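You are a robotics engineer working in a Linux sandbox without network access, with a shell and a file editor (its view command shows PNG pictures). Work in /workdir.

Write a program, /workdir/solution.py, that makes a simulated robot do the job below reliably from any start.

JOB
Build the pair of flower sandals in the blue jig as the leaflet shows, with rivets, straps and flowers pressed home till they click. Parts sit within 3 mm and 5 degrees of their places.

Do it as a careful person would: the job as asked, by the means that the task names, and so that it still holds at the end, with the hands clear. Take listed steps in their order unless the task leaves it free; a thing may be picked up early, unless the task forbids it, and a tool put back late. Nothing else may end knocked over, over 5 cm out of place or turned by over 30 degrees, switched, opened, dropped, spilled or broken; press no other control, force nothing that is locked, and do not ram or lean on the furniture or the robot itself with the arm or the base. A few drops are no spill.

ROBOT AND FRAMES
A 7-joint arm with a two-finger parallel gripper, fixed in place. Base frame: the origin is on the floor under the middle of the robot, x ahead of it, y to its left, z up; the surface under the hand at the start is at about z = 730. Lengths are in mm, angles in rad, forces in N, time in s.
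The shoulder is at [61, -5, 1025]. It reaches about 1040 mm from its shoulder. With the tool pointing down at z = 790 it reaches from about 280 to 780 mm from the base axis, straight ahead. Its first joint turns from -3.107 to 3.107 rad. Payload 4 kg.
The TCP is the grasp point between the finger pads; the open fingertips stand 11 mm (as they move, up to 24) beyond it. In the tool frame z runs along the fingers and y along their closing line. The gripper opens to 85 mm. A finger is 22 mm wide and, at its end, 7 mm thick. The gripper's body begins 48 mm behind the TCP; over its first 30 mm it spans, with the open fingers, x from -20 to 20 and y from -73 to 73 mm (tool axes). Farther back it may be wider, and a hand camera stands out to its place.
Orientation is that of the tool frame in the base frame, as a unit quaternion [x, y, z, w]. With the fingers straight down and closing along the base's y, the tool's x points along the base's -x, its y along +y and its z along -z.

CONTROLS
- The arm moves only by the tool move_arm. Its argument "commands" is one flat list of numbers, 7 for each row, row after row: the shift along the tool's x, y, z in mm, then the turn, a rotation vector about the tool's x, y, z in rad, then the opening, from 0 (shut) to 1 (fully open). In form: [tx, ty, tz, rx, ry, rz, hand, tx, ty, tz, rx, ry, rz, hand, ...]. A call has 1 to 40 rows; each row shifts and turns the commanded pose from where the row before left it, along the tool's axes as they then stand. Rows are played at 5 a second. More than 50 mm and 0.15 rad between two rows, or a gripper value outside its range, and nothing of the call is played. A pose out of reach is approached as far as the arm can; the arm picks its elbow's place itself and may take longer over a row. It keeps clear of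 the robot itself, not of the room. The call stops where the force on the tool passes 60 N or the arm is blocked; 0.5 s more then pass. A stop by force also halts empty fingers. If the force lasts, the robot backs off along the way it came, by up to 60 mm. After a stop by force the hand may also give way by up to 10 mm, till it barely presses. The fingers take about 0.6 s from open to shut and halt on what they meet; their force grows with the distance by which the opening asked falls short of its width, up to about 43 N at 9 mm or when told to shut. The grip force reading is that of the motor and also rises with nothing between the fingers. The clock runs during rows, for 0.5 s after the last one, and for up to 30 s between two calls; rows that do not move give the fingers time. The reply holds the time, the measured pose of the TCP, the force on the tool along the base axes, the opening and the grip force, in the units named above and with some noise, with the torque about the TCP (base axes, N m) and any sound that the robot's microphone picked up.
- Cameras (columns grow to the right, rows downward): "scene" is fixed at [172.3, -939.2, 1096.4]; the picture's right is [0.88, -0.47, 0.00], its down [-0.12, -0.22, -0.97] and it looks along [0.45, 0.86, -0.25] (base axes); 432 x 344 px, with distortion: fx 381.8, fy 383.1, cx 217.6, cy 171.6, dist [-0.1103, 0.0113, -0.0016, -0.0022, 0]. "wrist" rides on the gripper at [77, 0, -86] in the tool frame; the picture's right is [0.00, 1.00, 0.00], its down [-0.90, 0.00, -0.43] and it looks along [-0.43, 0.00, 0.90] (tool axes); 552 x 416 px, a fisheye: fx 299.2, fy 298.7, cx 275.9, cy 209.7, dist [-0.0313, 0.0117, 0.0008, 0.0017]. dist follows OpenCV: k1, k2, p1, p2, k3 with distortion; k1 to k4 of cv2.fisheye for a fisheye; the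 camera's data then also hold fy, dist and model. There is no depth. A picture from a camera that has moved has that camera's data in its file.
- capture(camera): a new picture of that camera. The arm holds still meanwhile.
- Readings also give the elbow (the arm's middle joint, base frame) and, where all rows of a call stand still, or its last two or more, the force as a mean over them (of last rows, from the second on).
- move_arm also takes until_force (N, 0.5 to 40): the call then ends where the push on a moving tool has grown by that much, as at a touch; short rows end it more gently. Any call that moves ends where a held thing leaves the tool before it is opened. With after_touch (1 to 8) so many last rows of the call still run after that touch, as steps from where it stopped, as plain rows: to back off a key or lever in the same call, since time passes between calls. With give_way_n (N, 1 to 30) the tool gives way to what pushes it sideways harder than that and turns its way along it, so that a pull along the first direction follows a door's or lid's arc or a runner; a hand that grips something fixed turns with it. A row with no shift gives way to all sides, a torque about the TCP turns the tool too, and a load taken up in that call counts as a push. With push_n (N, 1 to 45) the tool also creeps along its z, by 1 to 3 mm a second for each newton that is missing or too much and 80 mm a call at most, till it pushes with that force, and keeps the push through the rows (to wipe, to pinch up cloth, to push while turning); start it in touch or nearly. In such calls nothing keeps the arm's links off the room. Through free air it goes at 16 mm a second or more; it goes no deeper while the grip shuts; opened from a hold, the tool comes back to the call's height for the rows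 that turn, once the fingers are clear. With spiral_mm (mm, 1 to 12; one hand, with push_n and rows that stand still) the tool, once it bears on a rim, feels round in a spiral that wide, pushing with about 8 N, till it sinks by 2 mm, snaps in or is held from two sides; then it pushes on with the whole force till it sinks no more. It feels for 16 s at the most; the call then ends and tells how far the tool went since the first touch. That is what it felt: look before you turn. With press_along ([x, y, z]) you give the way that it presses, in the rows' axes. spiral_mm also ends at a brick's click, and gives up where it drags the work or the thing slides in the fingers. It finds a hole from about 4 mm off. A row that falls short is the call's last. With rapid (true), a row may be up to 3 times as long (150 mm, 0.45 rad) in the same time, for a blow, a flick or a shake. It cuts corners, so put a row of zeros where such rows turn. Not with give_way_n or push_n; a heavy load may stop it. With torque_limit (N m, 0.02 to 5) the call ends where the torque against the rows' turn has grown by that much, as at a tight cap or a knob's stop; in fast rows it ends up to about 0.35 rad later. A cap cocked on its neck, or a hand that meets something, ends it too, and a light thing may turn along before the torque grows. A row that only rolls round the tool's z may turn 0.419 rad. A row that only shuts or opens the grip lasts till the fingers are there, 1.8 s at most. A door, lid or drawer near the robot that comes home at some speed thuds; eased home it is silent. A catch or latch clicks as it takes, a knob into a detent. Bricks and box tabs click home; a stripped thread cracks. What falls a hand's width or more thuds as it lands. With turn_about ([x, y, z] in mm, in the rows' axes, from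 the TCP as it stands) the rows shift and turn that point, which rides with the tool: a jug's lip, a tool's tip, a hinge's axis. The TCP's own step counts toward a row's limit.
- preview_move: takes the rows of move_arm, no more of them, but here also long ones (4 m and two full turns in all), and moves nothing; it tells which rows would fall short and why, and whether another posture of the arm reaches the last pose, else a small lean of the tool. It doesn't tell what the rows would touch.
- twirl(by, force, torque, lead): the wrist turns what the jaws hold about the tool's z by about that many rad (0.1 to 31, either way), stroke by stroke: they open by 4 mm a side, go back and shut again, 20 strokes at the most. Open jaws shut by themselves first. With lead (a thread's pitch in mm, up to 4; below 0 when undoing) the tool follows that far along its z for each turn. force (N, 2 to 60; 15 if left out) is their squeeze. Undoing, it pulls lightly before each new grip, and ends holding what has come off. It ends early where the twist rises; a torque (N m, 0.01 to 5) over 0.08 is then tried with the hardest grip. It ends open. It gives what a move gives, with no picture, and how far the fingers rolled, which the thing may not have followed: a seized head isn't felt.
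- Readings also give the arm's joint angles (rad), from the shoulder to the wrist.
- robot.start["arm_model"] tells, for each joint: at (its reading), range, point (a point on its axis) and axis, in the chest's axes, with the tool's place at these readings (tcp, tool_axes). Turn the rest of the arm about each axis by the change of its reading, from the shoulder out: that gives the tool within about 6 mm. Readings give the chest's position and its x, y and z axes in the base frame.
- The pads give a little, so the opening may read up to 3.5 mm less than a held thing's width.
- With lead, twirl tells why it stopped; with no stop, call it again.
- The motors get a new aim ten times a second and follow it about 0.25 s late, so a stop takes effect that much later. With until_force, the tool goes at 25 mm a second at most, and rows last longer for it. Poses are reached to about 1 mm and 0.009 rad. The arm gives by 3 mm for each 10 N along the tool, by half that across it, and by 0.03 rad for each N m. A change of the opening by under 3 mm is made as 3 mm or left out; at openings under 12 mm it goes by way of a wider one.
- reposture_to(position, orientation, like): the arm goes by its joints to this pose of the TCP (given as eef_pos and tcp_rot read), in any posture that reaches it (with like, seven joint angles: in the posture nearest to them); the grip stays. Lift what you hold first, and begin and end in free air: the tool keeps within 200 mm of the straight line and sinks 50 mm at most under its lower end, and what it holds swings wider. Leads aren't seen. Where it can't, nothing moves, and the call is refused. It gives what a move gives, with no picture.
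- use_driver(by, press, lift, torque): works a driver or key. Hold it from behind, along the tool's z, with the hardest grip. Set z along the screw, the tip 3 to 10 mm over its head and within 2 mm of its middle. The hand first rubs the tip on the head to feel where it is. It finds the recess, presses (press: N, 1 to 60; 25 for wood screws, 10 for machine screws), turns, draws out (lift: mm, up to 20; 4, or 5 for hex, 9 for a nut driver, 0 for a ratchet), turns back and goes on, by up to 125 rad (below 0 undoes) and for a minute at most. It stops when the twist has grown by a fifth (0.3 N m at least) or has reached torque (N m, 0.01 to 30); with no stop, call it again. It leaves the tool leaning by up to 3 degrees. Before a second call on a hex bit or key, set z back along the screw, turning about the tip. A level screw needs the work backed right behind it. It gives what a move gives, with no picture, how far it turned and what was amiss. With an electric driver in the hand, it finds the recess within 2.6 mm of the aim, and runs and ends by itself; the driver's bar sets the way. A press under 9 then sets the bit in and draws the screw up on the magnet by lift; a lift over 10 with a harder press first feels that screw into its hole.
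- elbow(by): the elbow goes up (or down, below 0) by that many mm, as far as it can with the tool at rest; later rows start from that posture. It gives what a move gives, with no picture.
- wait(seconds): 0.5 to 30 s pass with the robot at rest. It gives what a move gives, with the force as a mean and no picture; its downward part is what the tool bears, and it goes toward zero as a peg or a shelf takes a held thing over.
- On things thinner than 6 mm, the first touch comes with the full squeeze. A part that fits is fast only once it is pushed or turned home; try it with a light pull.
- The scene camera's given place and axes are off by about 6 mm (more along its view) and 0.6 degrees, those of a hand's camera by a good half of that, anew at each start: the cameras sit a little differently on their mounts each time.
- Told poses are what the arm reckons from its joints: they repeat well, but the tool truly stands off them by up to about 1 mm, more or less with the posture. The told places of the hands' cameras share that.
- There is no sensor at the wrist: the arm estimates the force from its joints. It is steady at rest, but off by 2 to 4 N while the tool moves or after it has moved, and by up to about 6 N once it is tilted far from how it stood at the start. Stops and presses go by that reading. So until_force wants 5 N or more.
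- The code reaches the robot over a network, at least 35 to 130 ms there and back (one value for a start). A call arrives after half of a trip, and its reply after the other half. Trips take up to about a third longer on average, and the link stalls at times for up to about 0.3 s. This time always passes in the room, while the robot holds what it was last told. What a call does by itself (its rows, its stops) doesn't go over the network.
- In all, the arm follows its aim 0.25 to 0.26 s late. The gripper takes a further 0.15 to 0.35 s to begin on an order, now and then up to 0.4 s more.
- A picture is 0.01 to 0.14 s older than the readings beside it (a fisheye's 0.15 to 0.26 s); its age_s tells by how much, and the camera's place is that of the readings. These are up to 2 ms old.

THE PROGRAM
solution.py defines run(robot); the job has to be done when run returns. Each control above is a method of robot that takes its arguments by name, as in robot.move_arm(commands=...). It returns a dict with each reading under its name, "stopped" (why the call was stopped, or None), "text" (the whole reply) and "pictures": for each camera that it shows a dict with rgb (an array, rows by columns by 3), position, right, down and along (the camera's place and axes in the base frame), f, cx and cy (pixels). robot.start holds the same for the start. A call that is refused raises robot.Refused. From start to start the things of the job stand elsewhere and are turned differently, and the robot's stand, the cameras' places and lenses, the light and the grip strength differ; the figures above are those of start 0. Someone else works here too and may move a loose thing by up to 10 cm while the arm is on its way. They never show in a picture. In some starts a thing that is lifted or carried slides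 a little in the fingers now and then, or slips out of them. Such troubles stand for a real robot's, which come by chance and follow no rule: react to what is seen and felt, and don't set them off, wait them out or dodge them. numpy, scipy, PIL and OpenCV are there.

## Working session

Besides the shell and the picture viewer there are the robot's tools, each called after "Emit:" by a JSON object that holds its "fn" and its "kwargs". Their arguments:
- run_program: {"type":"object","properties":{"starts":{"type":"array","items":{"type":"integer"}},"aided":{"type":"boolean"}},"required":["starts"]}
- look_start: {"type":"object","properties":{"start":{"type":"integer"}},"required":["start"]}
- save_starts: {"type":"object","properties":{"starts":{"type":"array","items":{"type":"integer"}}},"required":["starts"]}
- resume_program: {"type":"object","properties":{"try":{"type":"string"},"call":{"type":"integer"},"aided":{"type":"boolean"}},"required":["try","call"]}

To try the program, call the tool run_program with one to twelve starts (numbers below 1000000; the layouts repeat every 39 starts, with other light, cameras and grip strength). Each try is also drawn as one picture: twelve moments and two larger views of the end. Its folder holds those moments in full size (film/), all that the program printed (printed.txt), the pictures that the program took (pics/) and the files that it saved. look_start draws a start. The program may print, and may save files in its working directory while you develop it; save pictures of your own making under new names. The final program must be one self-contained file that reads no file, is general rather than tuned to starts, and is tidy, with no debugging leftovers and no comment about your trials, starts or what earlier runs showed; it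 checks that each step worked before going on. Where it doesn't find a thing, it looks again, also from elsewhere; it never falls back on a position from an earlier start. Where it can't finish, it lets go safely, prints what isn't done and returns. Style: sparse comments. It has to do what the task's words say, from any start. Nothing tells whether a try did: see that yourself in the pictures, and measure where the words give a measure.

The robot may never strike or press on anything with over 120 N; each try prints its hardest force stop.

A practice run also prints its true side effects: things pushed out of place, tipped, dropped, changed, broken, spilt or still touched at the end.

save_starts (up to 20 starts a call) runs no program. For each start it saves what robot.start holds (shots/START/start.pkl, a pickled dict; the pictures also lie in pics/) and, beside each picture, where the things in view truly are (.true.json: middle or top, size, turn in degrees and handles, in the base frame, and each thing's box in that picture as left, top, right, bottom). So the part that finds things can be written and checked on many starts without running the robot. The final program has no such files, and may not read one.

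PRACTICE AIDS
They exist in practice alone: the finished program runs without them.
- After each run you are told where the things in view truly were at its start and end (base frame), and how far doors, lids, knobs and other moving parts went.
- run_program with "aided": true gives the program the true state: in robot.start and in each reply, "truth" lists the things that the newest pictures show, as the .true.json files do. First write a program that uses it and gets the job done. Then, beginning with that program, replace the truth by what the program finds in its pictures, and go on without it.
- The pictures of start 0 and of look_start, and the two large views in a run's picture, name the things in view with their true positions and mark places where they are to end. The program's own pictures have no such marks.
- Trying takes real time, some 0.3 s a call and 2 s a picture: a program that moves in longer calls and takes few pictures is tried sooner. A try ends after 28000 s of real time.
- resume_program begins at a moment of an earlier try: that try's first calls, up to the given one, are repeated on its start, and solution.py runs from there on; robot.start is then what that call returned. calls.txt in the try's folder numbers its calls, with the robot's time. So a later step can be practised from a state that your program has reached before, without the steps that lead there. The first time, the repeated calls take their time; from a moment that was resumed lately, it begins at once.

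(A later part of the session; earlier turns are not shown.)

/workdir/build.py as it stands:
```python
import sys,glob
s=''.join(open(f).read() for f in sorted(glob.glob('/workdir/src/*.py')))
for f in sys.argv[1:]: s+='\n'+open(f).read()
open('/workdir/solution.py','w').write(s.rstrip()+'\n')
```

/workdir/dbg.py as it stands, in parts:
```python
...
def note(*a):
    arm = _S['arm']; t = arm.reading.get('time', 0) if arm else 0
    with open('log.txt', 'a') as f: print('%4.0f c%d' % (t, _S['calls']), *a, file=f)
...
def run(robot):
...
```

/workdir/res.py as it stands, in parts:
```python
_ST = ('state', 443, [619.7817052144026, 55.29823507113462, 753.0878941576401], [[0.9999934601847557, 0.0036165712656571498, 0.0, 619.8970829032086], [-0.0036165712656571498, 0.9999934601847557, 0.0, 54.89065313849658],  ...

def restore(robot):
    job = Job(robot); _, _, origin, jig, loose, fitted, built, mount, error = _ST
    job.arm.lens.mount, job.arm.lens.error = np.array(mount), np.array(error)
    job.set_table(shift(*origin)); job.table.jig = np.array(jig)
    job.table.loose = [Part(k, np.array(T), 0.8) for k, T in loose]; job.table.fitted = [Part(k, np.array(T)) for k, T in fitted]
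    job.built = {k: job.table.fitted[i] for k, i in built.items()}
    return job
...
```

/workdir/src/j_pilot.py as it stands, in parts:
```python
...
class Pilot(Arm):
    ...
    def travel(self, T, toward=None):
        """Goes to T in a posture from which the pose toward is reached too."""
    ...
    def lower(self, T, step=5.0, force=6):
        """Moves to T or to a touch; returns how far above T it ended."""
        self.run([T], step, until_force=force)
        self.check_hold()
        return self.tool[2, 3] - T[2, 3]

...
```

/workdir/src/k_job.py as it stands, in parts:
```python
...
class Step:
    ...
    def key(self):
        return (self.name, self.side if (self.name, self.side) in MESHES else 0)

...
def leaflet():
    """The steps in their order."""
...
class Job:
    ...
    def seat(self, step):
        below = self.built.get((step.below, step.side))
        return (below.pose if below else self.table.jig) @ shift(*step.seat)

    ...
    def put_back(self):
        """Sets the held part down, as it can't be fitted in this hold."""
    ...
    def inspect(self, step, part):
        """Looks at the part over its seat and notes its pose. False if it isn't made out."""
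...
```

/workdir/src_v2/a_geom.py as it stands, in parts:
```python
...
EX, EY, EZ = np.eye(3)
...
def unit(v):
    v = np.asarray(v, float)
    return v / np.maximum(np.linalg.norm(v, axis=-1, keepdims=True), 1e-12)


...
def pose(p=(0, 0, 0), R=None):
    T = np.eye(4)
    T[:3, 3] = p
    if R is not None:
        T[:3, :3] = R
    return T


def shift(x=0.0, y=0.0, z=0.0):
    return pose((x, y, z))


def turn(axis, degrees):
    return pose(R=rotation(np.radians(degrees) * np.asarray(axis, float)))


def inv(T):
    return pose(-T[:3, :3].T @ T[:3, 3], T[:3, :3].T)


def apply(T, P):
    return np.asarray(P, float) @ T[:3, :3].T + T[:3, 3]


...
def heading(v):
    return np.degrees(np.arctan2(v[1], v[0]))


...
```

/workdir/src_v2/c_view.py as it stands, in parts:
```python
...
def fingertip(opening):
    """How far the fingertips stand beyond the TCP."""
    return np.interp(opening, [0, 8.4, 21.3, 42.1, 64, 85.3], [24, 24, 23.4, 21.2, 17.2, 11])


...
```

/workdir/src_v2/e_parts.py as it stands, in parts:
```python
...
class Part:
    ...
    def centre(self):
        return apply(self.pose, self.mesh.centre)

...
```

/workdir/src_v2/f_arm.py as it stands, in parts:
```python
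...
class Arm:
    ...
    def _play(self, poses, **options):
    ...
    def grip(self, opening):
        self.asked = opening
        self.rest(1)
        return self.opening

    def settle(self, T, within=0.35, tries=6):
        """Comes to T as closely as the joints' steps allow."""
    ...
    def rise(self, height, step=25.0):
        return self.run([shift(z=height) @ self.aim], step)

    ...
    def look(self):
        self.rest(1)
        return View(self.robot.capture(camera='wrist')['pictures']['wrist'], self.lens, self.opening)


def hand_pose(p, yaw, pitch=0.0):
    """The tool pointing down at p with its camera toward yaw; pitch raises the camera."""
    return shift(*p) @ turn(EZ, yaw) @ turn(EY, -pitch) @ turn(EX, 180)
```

```bash
cd /workdir && grep -v "held\|work\|settle" runs/020_start6/log.txt | cut -c1-330 | sed 's/^ *//'
```

```text
567 c2  PUT BACK
571 c4   lower f6 left 7.5 STOP F[-1.3  0.2 -1.1] xy[ 0.1 -0.4] w37.5
573 c6 == STEP right instep strap q [-0.4  0.9 -0.3  1.3  0.3  1.1  0.1] wall 18
573 c6  pick ('instep strap', 0) final [ 605.  -130.2  769.3] yaw 0 pitch 0 w38 g8 -> [614.2   5.4 799.3] yaw 0 pitch 0
578 c12   refit v2 ('instep strap', 0) 0.68 [ 608.4 -130.1  740.5] y0.4 t0.1 moved [3.4 0.1 1.4] [0.  0.1 0.2] 
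581 c14   lower f6 left 0.3  F[1.8 0.8 0.3] xy[ 0.2 -0.4] w53.5
582 c15   grip 37.5 of 37.6 f20 off [-0.1 -0.3  0.3] [-0.2  0.1 -0.2]
594 c27   lower f6 left 6.5 STOP F[1.9 1.5 1.2] xy[0.6 0.2] w37.5
598 c32       ! move_arm ['heard: snap']
600 c33   pushed [-2.   1.3 30.1] over floor 3.4 then [1.6 1.7 3.3] snaps 1 w 37.5 40.6
603 c37   seated True 0.70/0.87 [0.3 1.8 1.9 0.5] 
603 c37 == STEP right toe strap q [-0.2  0.8 -0.3  1.4  0.2  1.  -0.2] wall 92
603 c37  pick ('toe strap', 0) stage [490.7 -51.8 765.8] yaw -80 pitch -36 w49 g8 -> [ 554.8 -147.3  761.3] yaw 90 pitch 50
612 c43   refit v6 ('toe strap', 0) 0.63 [488.5 -30.2 747.3] y98.6 t86.0 moved [0.8 0.7 0.4] [-0.6  0.7 -0.9] 
615 c45   lower f8 left 0.1  F[-0.2  1.8 -0.3] xy[-0.4  0.6] w65.5
616 c46   grip 49.3 of 49.1 f21 off [0.7 0.4 1.4] [-0.2  0.  -0.3]
626 c52   lower f8 left 8.3 STOP F[0.1 5.1 1.3] xy[-0.7 -0.1] w49.3
629 c54  pick ('toe strap', 0) final [ 554.1 -129.8  766.8] yaw -90 pitch -0 w49 g8 -> [648.9   9.5 797.1] yaw 1 pitch 0
638 c60   refit v9 ('toe strap', 0) 0.66 [ 554.8 -129.5  739.1] y-90.9 t0.0 moved [ 0.7  0.3 -0. ] [ 0.  -0.  -0.7] 
640 c62   lower f6 left -1.0  F[ 1.2  1.1 -0.2] xy[-0.9 -0.3] w64.4
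642 c63   grip 49.3 of 49.1 f20 off [-0.2 -0.4  0.2] [-0.2 -0.3  0.1]
652 c71   lower f6 left 5.4 STOP F[0.6 2.5 0.3] xy[0.3 0.1] w49.3
661 c80   pushed [-1.7  1.9 45.4] over floor 0.3 then [-0.5 -0.4  6.7] snaps 0 w 49.3 40.5
665 c84   seated True 0.65/0.89 [0.7 2.5 0.3 0.4] 
672 c89   lower f6 left 8.1 STOP F[-0.6  2.2  2.5] xy[-0.1  0.1] w12.3
676 c94       ! move_arm ['heard: snap']
677 c95   pushed [-3.7  0.8 36.8] over floor 1.2 then [-0.7 -1.   7.3] snaps 1 w 12.3 0.1
679 c96   press 47 height -2.3 snaps 1
679 c96 == STEP right flower q [-0.1  0.8 -0.2  1.2  0.2  1.1 -0.1] wall 345
679 c96  pick ('flower', 0) final [ 406.  -184.8  764.5] yaw -51 pitch -4 w25 g8 -> [648.9   9.4 829.5] yaw 1 pitch 0
685 c102   refit v13 ('flower', 0) 0.82 [ 404.9 -184.4  739.1] y7.9 t0.0 moved [ 0.2 -0.7  1.5] [-2.5 -2.8 -0.7] 
688 c104   lower f6 left -0.8  F[0.6 1.4 1.5] xy[-0.4  1.5] w40.3
689 c105   grip 24.9 of 24.8 f20 off [ 1.4  0.6 -0.5] [ 0.1 -0.1 -0. ]
696 c111   lower f6 left 8.4 STOP F[-2.3 -0.2  0.4] xy[0.5 0. ] w24.9
696 c111 TRIAL 0 1.2 0 [1.7 0.  4.4]
696 c112       ! move_arm ['the tool went since the first touch: [-5.3, 3.3, -2.5]']
713 c112    AFTER [-3.4  3.5  1.9] [-2.  -2.5  6.3] 24.9 snaps 0
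721 c121   lower f6 left 8.2 STOP F[-0.7  1.3  0. ] xy[0.1 0. ] w24.9
721 c121 TRIAL 1 -1.2 0 [-1.1  0.   4.2]
721 c122       ! move_arm ['the tool went since the first touch: [-1.1, 0.3, -0.2]']
738 c122    AFTER [-1.5  0.4  1.6] [ 1.  -0.2  6.7] 24.9 snaps 0
749 c134   lower f6 left 8.2 STOP F[-0.8  1.2  0.3] xy[ 0.2 -0.5] w24.9
749 c134 TRIAL 2 0 1.2 [0.2 0.7 4.2]
749 c135       ! move_arm ['the tool went since the first touch: [1.6, 2.7, -1.4]']
766 c135    AFTER [2.2 3.5 2.9] [-7.3 -3.4 10.8] 24.9 snaps 0
773 c142   lower f6 left 8.2 STOP F[-0.7  2.5  1.3] xy[0.9 0.2] w24.9
773 c142 TRIAL 3 0 -1.2 [ 0.9 -1.   4.2]
773 c143       ! move_arm ['the tool went since the first touch: [-0.9, 4.0, -2.4]']
790 c143    AFTER [-0.3  2.9  1.7] [-5.9 -6.4 11.6] 24.9 snaps 0
797 c150   lower f6 left 8.4 STOP F[-0.1 -0.2  1.4] xy[ 0.1 -0. ] w24.9
797 c150 TRIAL 4 1.5 1.5 [1.6 1.5 4.4]
797 c151       ! move_arm ['the tool went since the first touch: [-4.1, 0.1, -2.9]']
814 c151    AFTER [-2.   1.6  1.1] [-1.2 -0.1  6.8] 24.9 snaps 0
820 c157   lower f6 left 7.8 STOP F[ 0.5  1.6 -0.2] xy[0.3 0.5] w24.9
820 c157 TRIAL 5 -1.5 -1.5 [-1.2 -1.   3.8]
820 c158       ! move_arm ['the tool went since the first touch: [0.4, 1.2, -2.9]']
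837 c158    AFTER [-0.3  0.3  0.9] [-2.   1.9  7.6] 24.9 snaps 0
842 c164   lower f6 left 7.4 STOP F[0.6 0.3 1.1] xy[ 0.7 -0.2] w24.9
842 c164 TRIAL 6 1.2 0 [ 1.9 -0.2  3.4]
846 c165    AFTER [ 3.4 -0.2  3.6] [0.4 0.2 4.9] 24.9 snaps 0
856 c176   lower f6 left 5.3 STOP F[ 0.6 -0.2  2.4] xy[ 0.8 -0.1] w24.9
856 c176 TRIAL 7 -1.2 0 [-0.4 -0.1  1.3]
859 c177    AFTER [-0.  -0.3  1.1] [-0.4  0.2  5.9] 24.9 snaps 0
870 c189   lower f6 left 5.3 STOP F[-1.3  1.2  0.7] xy[-0.2 -0.3] w24.9
870 c189 TRIAL 8 0 1.2 [-0.2  0.9  1.3]
874 c190    AFTER [0.2 0.5 1.1] [-1.4  1.8  5.8] 24.9 snaps 0
882 c199   lower f6 left 7.8 STOP F[-0.7 -0.2  1. ] xy[ 0.1 -0.4] w24.9
882 c199 TRIAL 9 0 -1.2 [ 0.1 -1.6  3.8]
885 c200    AFTER [ 1.3 -1.6  3.6] [ 0.8 -0.4  6.6] 24.9 snaps 0
894 c210   lower f6 left 7.4 STOP F[-0.5  1.9  0.7] xy[0.6 0.5] w24.9
894 c210 TRIAL 10 1.5 1.5 [2.1 2.  3.4]
898 c211    AFTER [3.2 1.4 3.6] [0.1 0.8 6. ] 24.9 snaps 0
907 c222   lower f6 left 7.7 STOP F[0.2 1.5 0.2] xy[ 0.9 -0. ] w24.9
907 c222 TRIAL 11 -1.5 -1.5 [-0.6 -1.5  3.7]
911 c223    AFTER [ 0.2 -2.1  3.2] [1.  0.6 4.5] 24.9 snaps 0
917 c230   lower f6 left 7.8 STOP F[-0.2  1.4 -0.2] xy[0.2 0.1] w24.9
924 c237   lower f6 left 5.3 STOP F[-1.5  1.   1. ] xy[ 0.4 -0.3] w24.9
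928 c242       ! move_arm ['heard: snap']
930 c243   pushed [-3.6  0.7 30.8] over floor 2.6 then [-0.7  0.3  4. ] snaps 1 w 24.9 40.5
933 c247   seated True 0.71/1.00 [0.2 0.9 0.5 0.7] 
```

```bash
cd /workdir && awk '($1>=27&&$1<=34)||($1>=71&&$1<=81)||($1>=89&&$1<=96)||($1>=237&&$1<=244)' runs/020_start6/moves.txt | sed 's/ q \[.*//; s/move_arm//; s/  */ /g'
```

```text
27 593.5 8 {'until_force': 6} [615.4 5. 802.6] yaw 1 pitch 1 F [1.9 1.5 1.2] w 37.5 20.5
28 594.7 1 [615.4 4.9 802.7] yaw 1 pitch 1 F [1.9 1. 0.3] w 37.5 40.5
29 595.6 2 [615.6 4.9 802.3] yaw 1 pitch 1 F [0.7 1.5 9.4] w 37.5 40.7
30 596.6 2 [615.7 5.1 802.1] yaw 1 pitch 1 F [-1.3 0.4 17. ] w 37.5 40.7
31 597.5 2 [615.4 5.1 802. ] yaw 1 pitch 1 F [-2.7 1. 24.6] w 37.5 40.8
32 598.5 2 [615.2 5.1 800.5] yaw 1 pitch 2 F [-2. 1.3 30.1] w 37.5 40.2
33 599.5 2 [615.4 5. 800.8] yaw 1 pitch 1 F [2. 2.2 3.3] w 37.5 40.6
34 600.6 1 [614.7 5.3 798.7] yaw 1 pitch 1 F [1.4 0.9 0.9] w 47.3 0.0
71 651.8 8 {'until_force': 6} [649.2 9.2 798.5] yaw 1 pitch 1 F [0.6 2.5 0.3] w 49.3 19.8
72 653.0 1 [649.2 9.1 798.7] yaw 1 pitch 1 F [ 1.1 1.8 -0.4] w 49.3 39.6
73 653.9 2 [649.3 9.3 797.2] yaw 1 pitch 1 F [0.8 2.6 5.6] w 49.3 40.8
74 654.9 2 [649.3 9.3 797.4] yaw 1 pitch 1 F [-0.8 2.2 14.5] w 49.3 40.6
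75 655.8 2 [649.3 9.3 796.8] yaw 1 pitch 1 F [-2. 1.7 21.1] w 49.3 41.2
76 656.8 2 [649.3 9.4 794.9] yaw 1 pitch 1 F [-2.7 1.8 26. ] w 49.3 40.8
77 657.8 2 [649.2 9.4 794.7] yaw 1 pitch 1 F [-2.3 1.9 33.1] w 49.3 41.1
78 658.7 2 [649.2 9.4 794.4] yaw 1 pitch 1 F [-3.8 1.8 40.5] w 49.3 40.7
79 659.7 2 [649. 9.4 794.4] yaw 1 pitch 2 F [-1.7 1.9 45.4] w 49.3 40.3
80 660.9 3 [649.2 9.4 797.2] yaw 1 pitch 1 F [-0.5 1.9 5.8] w 49.3 40.5
81 662.9 1 [649. 9.3 798.5] yaw 1 pitch 1 F [ 0.4 2.4 -0.7] w 58.8 0.1
89 671.6 7 {'until_force': 6} [648.8 9.5 827.4] yaw 1 pitch -0 F [-0.6 2.2 2.5] w 12.3 0.1
90 672.6 2 [648.9 9.6 827. ] yaw 1 pitch 0 F [-1.5 1.7 8.4] w 12.3 0.1
91 673.6 2 [648.5 9.7 826.1] yaw 1 pitch 0 F [-2.2 1.8 14.4] w 12.3 0.0
92 674.5 2 [648.5 9.8 825.9] yaw 1 pitch 1 F [-2. 1.3 21.7] w 12.9 0.7
93 675.5 2 [648.3 9.6 825.9] yaw 1 pitch 1 F [-3.3 1.7 29.4] w 12.9 1.5
94 676.5 2 [648.4 9.7 824. ] yaw 1 pitch 1 F [-3.7 0.8 36.8] w 13.2 2.6
95 677.4 2 [648.5 9.6 826.1] yaw 1 pitch 0 F [-1.4 0.6 7.5] w 12.3 0.1
96 678.6 3 [649.1 9.2 853.7] yaw 0 pitch 0 F [1.8 0.8 0.2] w 12.3 0.1
237 923.9 6 {'until_force': 6} [648.2 10.2 829.4] yaw 0 pitch 1 F [-1.5 1. 1. ] w 24.9 19.0
238 925.0 1 [648.1 10.2 829.4] yaw 0 pitch 1 F [-1.4 1.7 0.9] w 24.9 40.1
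239 926.0 2 [648.1 10.4 829.2] yaw 0 pitch 1 F [-1.6 0.8 7.7] w 24.9 40.6
240 927.0 2 [648.1 10.4 829. ] yaw 0 pitch 1 F [-2.4 1.1 16.4] w 24.9 40.0
241 927.9 2 [648. 10.4 828.7] yaw 0 pitch 2 F [-3.9 0.4 23.3] w 24.9 40.4
242 928.9 2 [647.4 10.5 827.7] yaw 0 pitch 2 F [-3.6 0.7 30.8] w 24.9 40.7
243 929.8 2 [647.8 10.5 828.1] yaw 0 pitch 1 F [-1. 1.2 4.2] w 24.9 40.5
244 931.0 1 [646.6 10.9 825.9] yaw 0 pitch 1 F [-1.2 1.1 1.3] w 35.3 0.1
```

```bash
cd /workdir && cat > xp.py <<'E'
def custom(robot):
    job = restore(robot); arm, t = job.arm, job.table
    p = [p for p in t.loose if p.key[0] == 'instep strap' and p.centre[1] > 300][0]; t.loose.remove(p)
    P = shift(599.1, 238, 739) @ turn(EZ, 120)
    arm.held = Part(p.key, inv(arm.tool) @ shift(z=14) @ P); arm.held_width = arm.free_width = arm.opening; arm.asked = 32.9
    arm.rise(100)
    for p in t.fitted:
        if p.centre[1] > 60: p.pose = shift(y=15, z=10) @ p.pose
    arm.travel(hand_pose((600, -20, 890), 0))
    job.put_back()
    part = job.built['heel strap', -1]; seat = part.pose
    for opening, pitch, x in ((28.5, 45, 0), (31, 45, 0), (28.5, 30, 0), (28.5, -25, 0), (32, 0, -4), (28.5, 0, -2)):
        tool = hand_pose(apply(seat, (x, 0, 39.5)), heading(seat[:3, 0]), pitch) @ shift(11 * np.sign(pitch), 0, -fingertip(opening))
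        arm.grip(50); arm.grip(opening)
        arm.travel(shift(z=10) @ tool, tool)
        arm.settle(shift(z=6) @ tool, 0.6, 2)
        idle = arm.force
        arm.lower(shift(z=-13) @ arm.aim, 2.5)
        note('TRIAL', opening, pitch, x, (arm.tool - tool)[:3, 3], idle)
        inward = unit((arm.kin.shoulder - arm.tip)[:2]); z0 = arm.tool[2, 3]
        for _ in range(12):
            force = arm.force - idle
            if force[2] > 46 or arm.tool[2, 3] < z0 - 5: break
            depth = min(0.7 * (50 - force[2]), 5.5)
            arm._play([shift(*0.3 * force[:2] + 0.18 * depth * inward, -depth) @ arm.aim] * 2)
            note('    ', (arm.tool - tool)[:3, 3], arm.force - idle, arm.opening, arm.squeeze)
        arm.look()
        arm.run([shift(z=25) @ tool], 15)
E
python3 build.py dbg.py res.py xp.py
```

```text
(no output)
```

Emit:
{"fn": "resume_program", "kwargs": {"try": "017_start6", "call": 470}}

```text
start 6: the program ran to its end; ended at 658 s after 80 calls; force stops 0; side effects: none; picture: runs/021_start6/film.png
truly, at the start (base frame, mm): left outsole middle [635.0, 225.0, 755.0], turned -90.0 degrees; left midsole middle [635.0, 325.0, 743.0], turned -90.0 degrees; left footbed middle [597.0, 490.0, 743.0], turned -14.0 degrees; heel cushion middle [420.0, 110.0, 749.0], turned -90.0 degrees; right outsole middle [635.0, -115.0, 755.0], turned -90.0 degrees; right midsole middle [635.0, -215.0, 743.0], turned -90.0 degrees; right footbed middle [623.0, -387.0, 743.0], turned 60.0 degrees; heel cushion middle [420.0, 0.0, 749.0], turned -90.0 degrees; sole rivet middle [471.0, -10.0, 743.0], turned -120.0 degrees; sole rivet middle [427.0, 70.0, 743.0], turned -115.0 degrees; toe strap middle [505.0, 225.0, 758.0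], turned -90.0 degrees; flower button middle [466.0, 283.0, 745.0], turned 155.0 degrees; instep strap middle [408.0, 316.0, 747.0], turned 68.0 degrees; heel strap middle [489.0, 409.0, 759.0], turned 158.0 degrees; sole rivet middle [489.0, 149.0, 743.0], turned -69.0 degrees; sole rivet middle [473.0, -152.0, 743.0], turned 3.0 degrees
truly, at the end (base frame, mm): left outsole middle [616.0, 95.0, 783.0], turned 146.0 degrees; left midsole middle [617.0, 91.0, 783.0], turned 143.0 degrees; left footbed middle [614.0, 99.0, 782.0], turned 151.0 degrees; right outsole middle [598.0, 33.0, 773.0], turned -88.0 degrees; right midsole middle [598.0, 34.0, 769.0], turned -88.0 degrees; right footbed middle [598.0, 34.0, 777.0], turned -88.0 degrees; heel cushion middle [558.0, 31.0, 783.0], turned -97.0 degrees; sole rivet middle [558.0, 31.0, 789.0], turned -146.0 degrees; toe strap middle [505.0, 225.0, 758.0], turned -90.0 degrees; flower button middle [466.0, 283.0, 745.0], turned 155.0 degrees; instep strap middle [607.0, -130.0, 762.0], turned -90.0 degrees; heel strap middle [565.0, 100.0, 777.0], turned 151.0 degrees; sole rivet middle [632.0, 34.0, 785.0], turned -115.0 degrees; toe strap middle [491.0, -50.0, 748.0], turned 9.0 degrees; flower button middle [405.0, -185.0, 745.0], turned -22.0 degrees; instep strap middle [391.0, -134.0, 747.0], turned -100.0 degrees
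fitted 14 t 658 wall 241 []
```

```bash
cd /workdir && grep -v "held v\|work\|settle" runs/021_start6/log.txt | cut -c1-200 | sed 's/^ *[0-9]* //; s/  */ /g' | tr '\n' ';' | sed 's/;c[0-9]* TRIAL/\nTRIAL/g; s/;c[0-9]* /; /g'; python3 - <<'E'
import cv2,numpy as np,glob
ims=[cv2.imread(f)[140:416,130:420] for f in sorted(glob.glob('/workdir/runs/021_start6/v*.jpg'))[-7:-1]]
cv2.imwrite('/tmp/m.png',cv2.resize(np.vstack([np.hstack(ims[:3]),np.hstack(ims[3:])]),None,fx=1.4,fy=1.4))
E
```

```text
c2 PUT BACK; lower f6 left 7.8 STOP F[-1.2 2.3 -0.1] xy[0.2 1.2] w37.5; lower f6 left 8.4 STOP F[0. 0.2 2.9] xy[-0.3 -0.5] w28.8
TRIAL 28.5 45 0 [-0.3 -0.5 1.4] [0.7 0.2 2.1]; [-0.2 -0.4 0.9] [-2.2 -0.4 8.6] 28.8 0.4; [-0.7 -0.6 0.4] [-3.4 0.2 16.3] 29.1 1.2; [-1. -0.5 0. ] [-3.5 -0.8 23.7] 29.1 2.3; [-1.3 -0.8 -3.1] [-1.6 -0.5 26. ] 29.1 2.5; [-1.2 -0.8 -1.6] [-4.3 -0.3 37.9] 28.0 10.9; [-1.6 -0.8 -1.6] [-4.7 -1.4 46.9] 28.0 11.6; ! move_arm ['stopped in row 4: the held thing left the tool; the commanded pose is now the measured one']; lower f6 left 8.0 STOP F[-1.8 2.2 0.5] xy[0.1 0.3] w31.1
TRIAL 31 45 0 [0.1 0.3 1. ] [-0.7 2.1 -0.7]; [0. 0.1 0.6] [-1.8 0. 9.6] 31.6 0.0; [-0.3 0.2 0.2] [-1.7 -0.9 17.3] 31.6 1.6; [ 0.6 -3.3 -1.2] [-0.6 -4.7 22.1] 31.6 2.4; [ 1.2 -6.7 -3.6] [ 1.2 -6.7 26.5] 30.5 5.4; [ 2.9 -11.5 -8.3] [ 4.3 -9.8 29.5] 31.1 6.1; lower f6 left 8.4 STOP F[-0.4 1.6 1.4] xy[ 0.1 -0.4] w28.3
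TRIAL 28.5 30 0 [ 0.1 -0.4 1.4] [-0.1 1.2 -0.2]; [ 0.2 -0.3 0.6] [-1.8 -0.5 9.3] 28.3 0.2; [-0. -0.7 0.2] [-1.8 -0.6 17.2] 28.8 1.5; [ 0.3 -4.3 -0.8] [-1.6 -5. 23.1] 27.2 4.3; [ 1.4 -9.3 -3.3] [ 1.2 -9.3 24.2] 28.3 7.2; [ -1.6 -9. -17.5] [ 1.6 -5.5 14.7] 36.4 24.8; ! move_arm ['stopped in row 4: the held thing left the tool; the commanded pose is now the measured one']; lower f6 left -0.3 F[ 0.5 2.3 -2. ] xy[ 0.2 -0.1] w28.8
TRIAL 28.5 -25 0 [ 0.2 -0.1 -7.3] [ 1.2 1.5 -1.7]; [ -1.5 0.3 -12.6] [-1.2 -0.2 0.3] 28.8 0.1; lower f6 left -0.4 F[-1.4 1.2 -1.6] xy[-0.3 -0.2] w31.6
TRIAL 32 0 -4 [-0.3 -0.2 -7.4] [-0.3 0.9 -0.8]; [ -1.6 0.1 -12.8] [-1.7 0. -0.6] 31.6 0.2; lower f6 left -0.4 F[-0.6 1.1 -0.4] xy[-0.3 0.1] w28.8
TRIAL 28.5 0 -2 [-0.3 0.1 -7.4] [-2. 1. -0.6]; [ -0. -0.2 -12.5] [1.4 0.6 0.5] 28.8 0.0;
```

View /tmp/m.png

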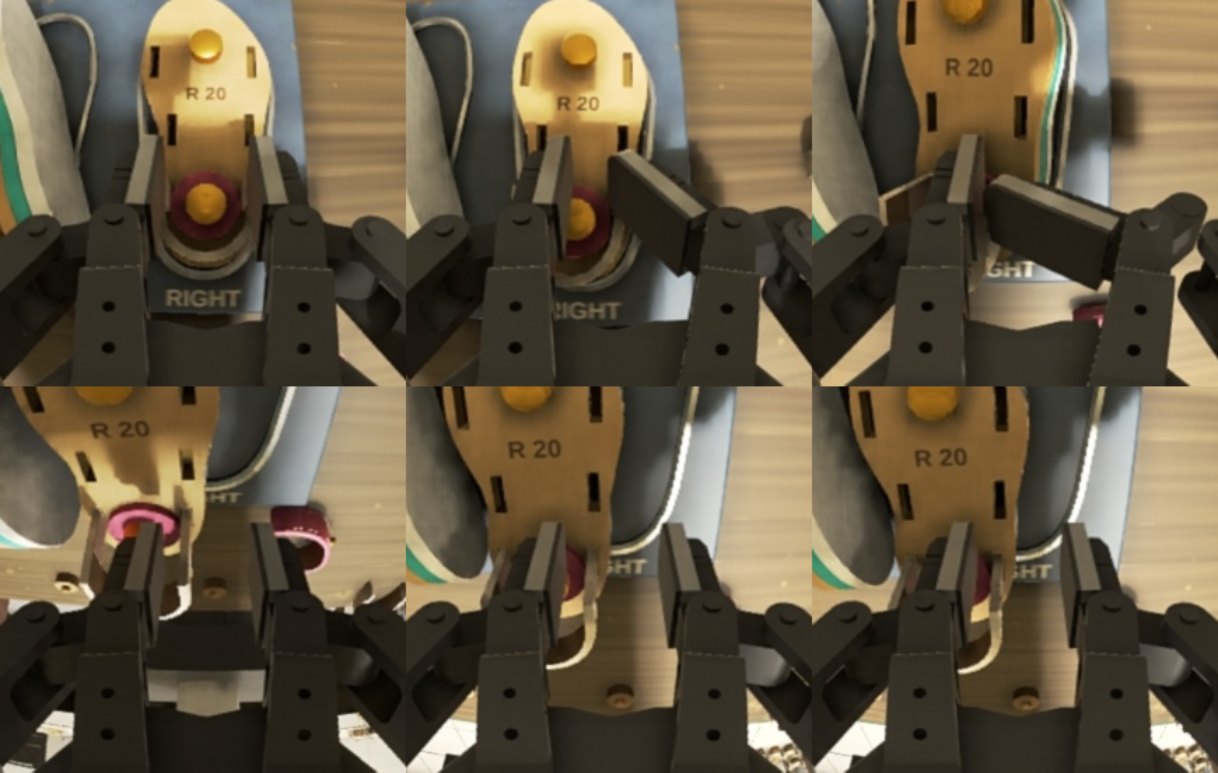

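```bash
cd /workdir
python3 mkres.py 017_start6 378 && cat > xp.py <<'E'
def wall_press(job, part, seat, side, bias, yaw, top=50):
    arm = job.arm
    tool = hand_pose(apply(seat, (0, side * 17.25, 39.5)), heading(seat[:3, 0]) + yaw) @ shift(z=-fingertip(0))
    arm.grip(0)
    arm.travel(shift(z=12) @ tool, tool)
    arm.settle(shift(z=8) @ tool, 0.6, 2)
    idle = arm.force
    arm.lower(shift(z=-15) @ arm.aim, 2.5)
    note('TRIAL', side, bias, yaw, (arm.tool - tool)[:3, 3], idle)
    inward = unit((arm.kin.shoulder - arm.tip)[:2]); z0 = arm.tool[2, 3]; lean = -side * bias * seat[:2, 1]
    for _ in range(12):
        force = arm.force - idle
        if force[2] > top - 4 or arm.tool[2, 3] < z0 - 6: break
        depth = min(0.7 * (top - force[2]), 5.5)
        arm._play([shift(*0.3 * (force[:2] + lean * (force[2] + depth / 0.73)) + 0.18 * depth * inward, -depth) @ arm.aim] * 2)
        note('    ', (arm.tool - tool)[:3, 3], arm.force - idle)
    arm.look()
    arm.run([shift(z=25) @ tool], 15)
def custom(robot):
    job = restore(robot); arm, t = job.arm, job.table
    steps = leaflet(); step = steps[12]
    p = [p for p in t.loose if p.key[0] == 'heel strap' and p.centre[1] > 100][0]; t.loose.remove(p)
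    p.pose = shift(z=2) @ job.seat(step); t.fitted.append(p)
    job.inspect(step, p)
    wall_press(job, p, job.seat(step), 1, 0.2, 0)
    arm.grip(50); job.inspect(step, p)
    wall_press(job, p, job.seat(step), -1, 0.2, 0)
    arm.grip(50); job.inspect(step, p)
    wall_press(job, p, job.seat(step), 1, 0.2, 90)
    arm.grip(50); job.inspect(step, p)
E
python3 build.py dbg.py res.py xp.py
```

```text
state at call 353 fitted 12
```

Emit:
{"fn": "resume_program", "kwargs": {"try": "017_start6", "call": 378}}

```text
start 6: the program ran to its end; ended at 501 s after 52 calls; force stops 0; side effects: none; picture: runs/022_start6/film.png
truly, at the start (base frame, mm): left outsole middle [635.0, 225.0, 755.0], turned -90.0 degrees; left midsole middle [635.0, 325.0, 743.0], turned -90.0 degrees; left footbed middle [597.0, 490.0, 743.0], turned -14.0 degrees; heel cushion middle [420.0, 110.0, 749.0], turned -90.0 degrees; right outsole middle [635.0, -115.0, 755.0], turned -90.0 degrees; right midsole middle [635.0, -215.0, 743.0], turned -90.0 degrees; right footbed middle [623.0, -387.0, 743.0], turned 60.0 degrees; heel cushion middle [420.0, 0.0, 749.0], turned -90.0 degrees; sole rivet middle [471.0, -10.0, 743.0], turned -120.0 degrees; sole rivet middle [427.0, 70.0, 743.0], turned -115.0 degrees; toe strap middle [505.0, 225.0, 758.0], turned -90.0 degrees; flower button middle [466.0, 283.0, 745.0], turned 155.0 degrees; instep strap middle [408.0, 316.0, 747.0], turned 68.0 degrees; heel strap middle [489.0, 409.0, 759.0], turned 158.0 degrees; sole rivet middle [489.0, 149.0, 743.0], turned -69.0 degrees; sole rivet middle [473.0, -152.0, 743.0], turned 3.0 degrees
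truly, at the end (base frame, mm): left outsole middle [621.0, 101.0, 769.0], turned -90.0 degrees; left midsole middle [622.0, 101.0, 765.0], turned -90.0 degrees; left footbed middle [622.0, 101.0, 773.0], turned -90.0 degrees; heel cushion middle [581.0, 101.0, 779.0], turned 151.0 degrees; right outsole middle [621.0, 8.0, 769.0], turned -89.0 degrees; right midsole middle [622.0, 7.0, 765.0], turned -90.0 degrees; right footbed middle [622.0, 7.0, 773.0], turned -90.0 degrees; heel cushion middle [581.0, 8.0, 779.0], turned -95.0 degrees; sole rivet middle [581.0, 7.0, 785.0], turned -148.0 degrees; sole rivet middle [655.0, 102.0, 781.0], turned 6.0 degrees; toe strap middle [505.0, 225.0, 758.0], turned -90.0 degrees; flower button middle [466.0, 283.0, 745.0], turned 155.0 degrees; instep strap middle [408.0, 316.0, 747.0], turned 68.0 degrees; heel strap middle [575.0, 101.0, 790.0], turned -89.0 degrees; sole rivet middle [581.0, 102.0, 785.0], turned -96.0 degrees; sole rivet middle [655.0, 8.0, 781.0], turned -117.0 degrees
fitted 13 t 500 wall 865 []
```

```bash
cd /workdir; grep -v "held v\|work\|settle" runs/022_start6/log.txt | cut -c1-200 | sed 's/^ *[0-9]* //; s/  */ /g' | tr '\n' ';' | sed 's/;c[0-9]* TRIAL/\nTRIAL/g; s/;c[0-9]* /; /g'; python3 - <<'E'
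import cv2,numpy as np,glob
ims=[cv2.imread(f)[140:416,130:420] for f in sorted(glob.glob('/workdir/runs/022_start6/v*.jpg'))[:6]]
cv2.imwrite('/tmp/m.png',cv2.resize(np.vstack([np.hstack(ims[:3]),np.hstack(ims[3:])]),None,fx=1.3,fy=1.3))
E
```

```text
c2 seated True 0.77/0.89 [0.4 1.7 0.3 0.2] ; lower f6 left 8.2 STOP F[1. 1.9 1.1] xy[0.2 0.6] w0.0
TRIAL 1 0.2 0 [0.2 0.6 1.2] [ 0.1 2.2 -0.1]; [-0.1 0.6 0.4] [0.1 1. 8.2]; [-0.4 1.9 -1.4] [-0.6 2.3 12.7]; [-0.6 1.8 -4.1] [-3. 3.6 18.1]; [-1.1 1.7 -4.6] [-1.4 3.5 25.9]; [-1.2 1.7 -4.9] [-1.9 4. 30.6]; seated True 0.80/0.84 [0.5 1.4 0.6 0.9] ; lower f6 left 8.0 STOP F[-0.2 1.5 -0.9] xy[1. 0.] w0.0
TRIAL -1 0.2 0 [1. 0. 1.] [ 0. 2.1 -2.1]; [ 0.6 0.1 -0.1] [-0.4 -1.2 8. ]; [ 0.5 -1.2 -1.6] [-1.1 -3.7 15.1]; [ 0.4 -0.9 -4.1] [-2.4 -3.8 20.4]; [ 0.1 -0.9 -4.7] [-1.5 -3.4 27.1]; [ 0. -0.4 -5.1] [-2.9 -4.3 35.7]; seated True 0.75/0.82 [0.9 2.2 0.8 0.8] ; lower f6 left 8.3 STOP F[0.1 2.1 1.3] xy[0.6 0.7] w0.0
TRIAL 1 0.2 90 [0.6 0.7 1.3] [-0.2 1.2 -0.8]; [0.1 0.8 0.6] [-0.4 1.6 8.1]; [-0.7 1.8 -1.5] [-0.3 3.1 12.8]; [-0.9 1.8 -4.1] [-1.4 1.6 18.4]; [-0.7 1.7 -4.8] [-2.3 2.9 26.1]; seated True 0.66/0.89 [0.3 2.2 0.7 0.8] ;
```

View /tmp/m.png

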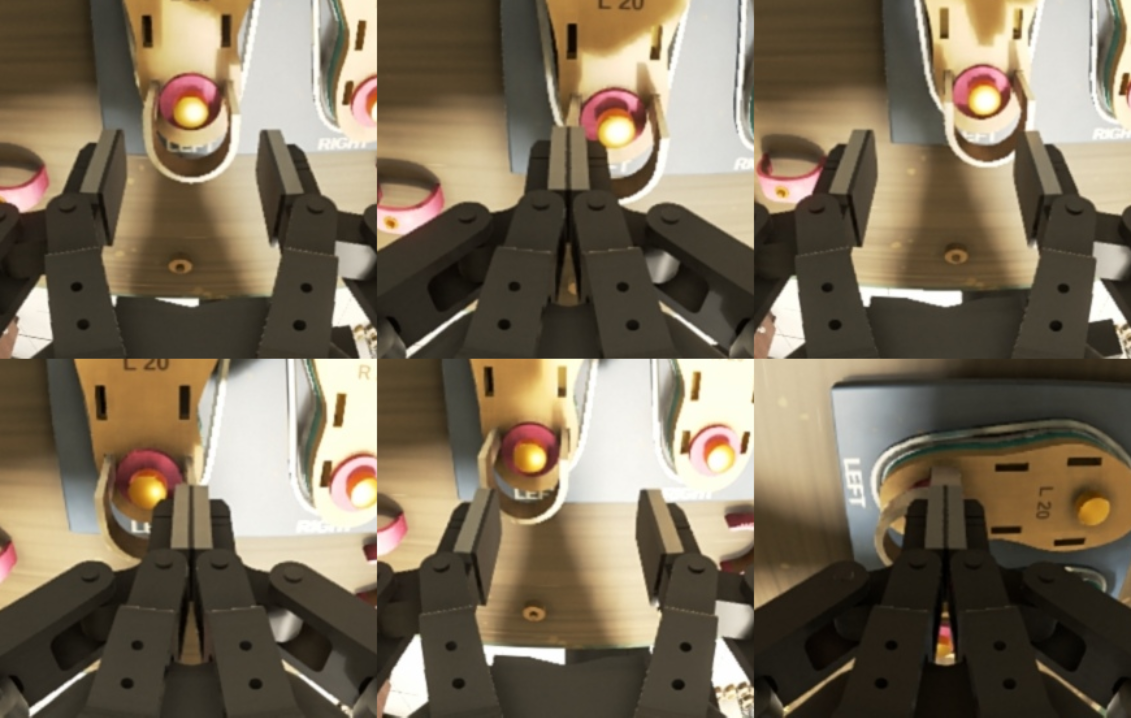

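```bash
cd /workdir && cat > xp.py <<'E'
def tr():
    return ' | '.join('%s %s t%s' % (t['name'][:9], t['centre'], t['tilt']) for t in _S.get('truth') or [] if t['name'] in ('heel strap', 'left footbed', 'left outsole') and t['centre'][1] > 60)
def pushing(job, tool, seat, lean, top, idle, look=True):
    arm = job.arm
    inward = unit((arm.kin.shoulder - arm.tip)[:2]); z0 = arm.tool[2, 3]
    for _ in range(12):
        force = arm.force - idle
        if force[2] > top - 4 or arm.tool[2, 3] < z0 - 9: break
        depth = min(0.7 * (top - force[2]), 5.5)
        arm._play([shift(*0.3 * (force[:2] + lean * (force[2] + depth / 0.73)) + 0.18 * depth * inward, -depth) @ arm.aim] * 2)
        if look: arm.look()
        note('    ', (arm.tool - tool)[:3, 3], arm.force - idle, arm.opening, arm.squeeze, tr())
    arm.run([pose(arm.tool[:3, 3] - 1.5 * EZ, arm.aim[:3, :3])], 15)
def wall_press(job, part, seat, side, bias, yaw, top=50):
    arm = job.arm
    tool = hand_pose(apply(seat, (0, side * 17.25, 39.5)), heading(seat[:3, 0]) + yaw) @ shift(z=-fingertip(0))
    arm.grip(0)
    arm.travel(shift(z=12) @ tool, tool)
    arm.settle(shift(z=8) @ tool, 0.6, 2)
    idle = arm.force
    arm.lower(shift(z=-15) @ arm.aim, 2.5)
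    note('TRIAL', side, bias, yaw, (arm.tool - tool)[:3, 3], idle)
    pushing(job, tool, seat, -side * bias * seat[:2, 1], top, idle)
    arm.run([shift(z=25) @ tool], 15)
def grip_press(job, seat, tip, top=50):
    arm = job.arm
    tool = hand_pose(apply(seat, (-1, 0, tip + 2)), heading(seat[:3, 0])) @ shift(z=-fingertip(38))
    arm.grip(50); arm.travel(shift(z=30) @ tool, tool); arm.settle(tool, 0.5, 3); idle = arm.force
    arm.grip(20); note('GRIP', tip, (arm.tool - tool)[:3, 3], idle)
    pushing(job, tool, seat, np.zeros(2), top, idle)
    arm.grip(50); arm.run([shift(z=40) @ tool], 15)
def custom(robot):
    job = restore(robot); arm, t = job.arm, job.table
    steps = leaflet(); step = steps[12]
    p = [p for p in t.loose if p.key[0] == 'heel strap' and p.centre[1] > 100][0]; t.loose.remove(p)
    p.pose = shift(z=2) @ job.seat(step); t.fitted.append(p)
    job.inspect(step, p); note(tr())
    wall_press(job, p, job.seat(step), 1, 0.2, 0, 34)
    arm.grip(50); job.inspect(step, p)
    grip_press(job, job.seat(step), 20)
    job.inspect(step, p); note(tr())
E
python3 build.py dbg.py res.py xp.py
```

```text
(no output)
```

Emit:
{"fn": "resume_program", "kwargs": {"try": "017_start6", "call": 378, "aided": true}}

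```text
start 6: the program ran to its end; ended at 495 s after 62 calls; force stops 0; side effects: none; picture: runs/023_start6/film.png
truly, at the start (base frame, mm): left outsole middle [635.0, 225.0, 755.0], turned -90.0 degrees; left midsole middle [635.0, 325.0, 743.0], turned -90.0 degrees; left footbed middle [597.0, 490.0, 743.0], turned -14.0 degrees; heel cushion middle [420.0, 110.0, 749.0], turned -90.0 degrees; right outsole middle [635.0, -115.0, 755.0], turned -90.0 degrees; right midsole middle [635.0, -215.0, 743.0], turned -90.0 degrees; right footbed middle [623.0, -387.0, 743.0], turned 60.0 degrees; heel cushion middle [420.0, 0.0, 749.0], turned -90.0 degrees; sole rivet middle [471.0, -10.0, 743.0], turned -120.0 degrees; sole rivet middle [427.0, 70.0, 743.0], turned -115.0 degrees; toe strap middle [505.0, 225.0, 758.0], turned -90.0 degrees; flower button middle [466.0, 283.0, 745.0], turned 155.0 degrees; instep strap middle [408.0, 316.0, 747.0], turned 68.0 degrees; heel strap middle [489.0, 409.0, 759.0], turned 158.0 degrees; sole rivet middle [489.0, 149.0, 743.0], turned -69.0 degrees; sole rivet middle [473.0, -152.0, 743.0], turned 3.0 degrees
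truly, at the end (base frame, mm): left outsole middle [621.0, 101.0, 769.0], turned -90.0 degrees; left midsole middle [622.0, 101.0, 765.0], turned -90.0 degrees; left footbed middle [621.0, 102.0, 773.0], turned -90.0 degrees; heel cushion middle [581.0, 102.0, 779.0], turned 150.0 degrees; right outsole middle [622.0, 8.0, 769.0], turned -89.0 degrees; right midsole middle [622.0, 7.0, 765.0], turned -90.0 degrees; right footbed middle [622.0, 7.0, 773.0], turned -90.0 degrees; heel cushion middle [581.0, 8.0, 779.0], turned -95.0 degrees; sole rivet middle [581.0, 7.0, 785.0], turned -148.0 degrees; sole rivet middle [655.0, 102.0, 781.0], turned 5.0 degrees; toe strap middle [505.0, 225.0, 758.0], turned -90.0 degrees; flower button middle [466.0, 283.0, 745.0], turned 155.0 degrees; instep strap middle [408.0, 316.0, 747.0], turned 68.0 degrees; heel strap middle [574.0, 102.0, 789.0], turned -90.0 degrees; sole rivet middle [581.0, 102.0, 785.0], turned -97.0 degrees; sole rivet middle [655.0, 8.0, 781.0], turned -117.0 degrees
fitted 13 t 495 wall 238 []
```

```bash
cd /workdir && grep -v "held v\|work\|settle" runs/023_start6/log.txt | cut -c1-220 | sed 's/^ *[0-9]* //; s/  */ /g'; python3 - <<'E'
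import cv2,numpy as np,glob
ims=[cv2.imread(f)[190:340,200:350] for f in sorted(glob.glob('/workdir/runs/023_start6/v*.jpg'))[1:5]]
cv2.imwrite('/tmp/m.png',cv2.resize(np.hstack(ims),None,fx=2.2,fy=2.2,interpolation=cv2.INTER_CUBIC))
E
```

```text
c2 seated True 0.76/0.89 [0.4 1.7 0.3 0.3] TRUE [ 0.4 -0.4 -0.8] yaw -1 tilt 0/0
c2 left outs [621.0, 102.0, 769.0] t0 | left foot [622.0, 102.0, 773.0] t0 | heel stra [575.0, 102.0, 790.0] t0
c8 lower f6 left 8.3 STOP F[-0.5 2.3 0.1] xy[0.3 0.4] w0.0
c8 TRIAL 1 0.2 0 [0.3 0.4 1.3] [0.5 2.7 0. ]
c11 [-0.3 0.3 0.7] [-1.2 0.2 7.1] 0.0 32.1 left outs [621.0, 102.0, 769.0] t0 | left foot [622.0, 102.0, 773.0] t0 | heel stra [575.0, 102.0, 790.0] t1
c14 [-0.6 1.5 -1.4] [-1.4 2.5 12.2] 0.0 31.9 left outs [621.0, 102.0, 769.0] t0 | left foot [622.0, 102.0, 772.0] t1 | heel stra [574.0, 103.0, 789.0] t4
c17 [-0.7 1.1 -4. ] [-0.7 3.6 17.3] 0.0 32.0 left outs [621.0, 101.0, 768.0] t1 | left foot [622.0, 101.0, 770.0] t1 | heel stra [574.0, 102.0, 786.0] t4
c20 [-1.3 0.8 -4.4] [-2.3 3.8 25.3] 0.0 31.4 left outs [621.0, 101.0, 768.0] t1 | left foot [622.0, 101.0, 770.0] t1 | heel stra [574.0, 102.0, 786.0] t5
c23 [-1.3 0.8 -4.8] [-3.3 3.9 31.8] 0.0 32.1 left outs [621.0, 101.0, 768.0] t1 | left foot [622.0, 101.0, 770.0] t2 | heel stra [574.0, 102.0, 786.0] t5
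c28 seated True 0.82/0.84 [0.7 1.4 0.8 0.1] TRUE [ 0.7 -1. -0.7] yaw -0 tilt 0/1
c33 GRIP 20 [-0.1 0.2 -0.1] [ 0.9 -0.5 0.9]
c36 [-0.1 0.2 -0.3] [-0.2 0.5 7.4] 37.5 42.0 left outs [621.0, 101.0, 769.0] t0 | left foot [622.0, 101.0, 773.0] t0 | heel stra [575.0, 101.0, 790.0] t0
c39 [-0.1 0.1 -1.6] [-1.3 0.1 14.1] 37.5 41.8 left outs [621.0, 101.0, 769.0] t0 | left foot [622.0, 102.0, 772.0] t0 | heel stra [575.0, 101.0, 789.0] t0
c42 [-0.2 0.2 -1.8] [-2.9 0.3 23.6] 37.5 42.1 left outs [621.0, 101.0, 769.0] t0 | left foot [622.0, 102.0, 772.0] t1 | heel stra [575.0, 102.0, 789.0] t1
c43 ! move_arm ['heard: pop']
c44 ! move_arm ['heard: snap']
c45 [-0.6 0.8 -3.1] [-2.2 -0.6 29.3] 37.5 41.4 left outs [621.0, 101.0, 768.0] t1 | left foot [622.0, 102.0, 771.0] t1 | heel stra [575.0, 102.0, 787.0] t1
c46 ! move_arm ['heard: snap']
c48 [-1.3 0.7 -5.1] [-3.4 1.2 34.8] 37.5 41.9 left outs [621.0, 101.0, 768.0] t1 | left foot [622.0, 102.0, 770.0] t1 | heel stra [574.0, 102.0, 785.0] t1
c51 [-1.3 0.8 -6. ] [-3.3 0.7 41.4] 37.5 41.4 left outs [621.0, 101.0, 767.0] t1 | left foot [622.0, 102.0, 770.0] t1 | heel stra [574.0, 102.0, 785.0] t1
c54 [ -2.2 0.9 -15.7] [ 1.1 1.8 35.2] 37.5 42.4 left outs [621.0, 102.0, 767.0] t1 | left foot [621.0, 102.0, 769.0] t1 | heel stra [574.0, 102.0, 784.0] t1
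c55 ! move_arm ['heard: pop']
c56 ! move_arm ['heard: snap']
c59 seated True 0.73/0.86 [0.2 0.4 0.7 0.6] TRUE [-0.1 -0.6 -0.4] yaw -0 tilt 0/1
c59 left outs [621.0, 101.0, 769.0] t0 | left foot [621.0, 102.0, 773.0] t0 | heel stra [574.0, 102.0, 789.0] t0
```

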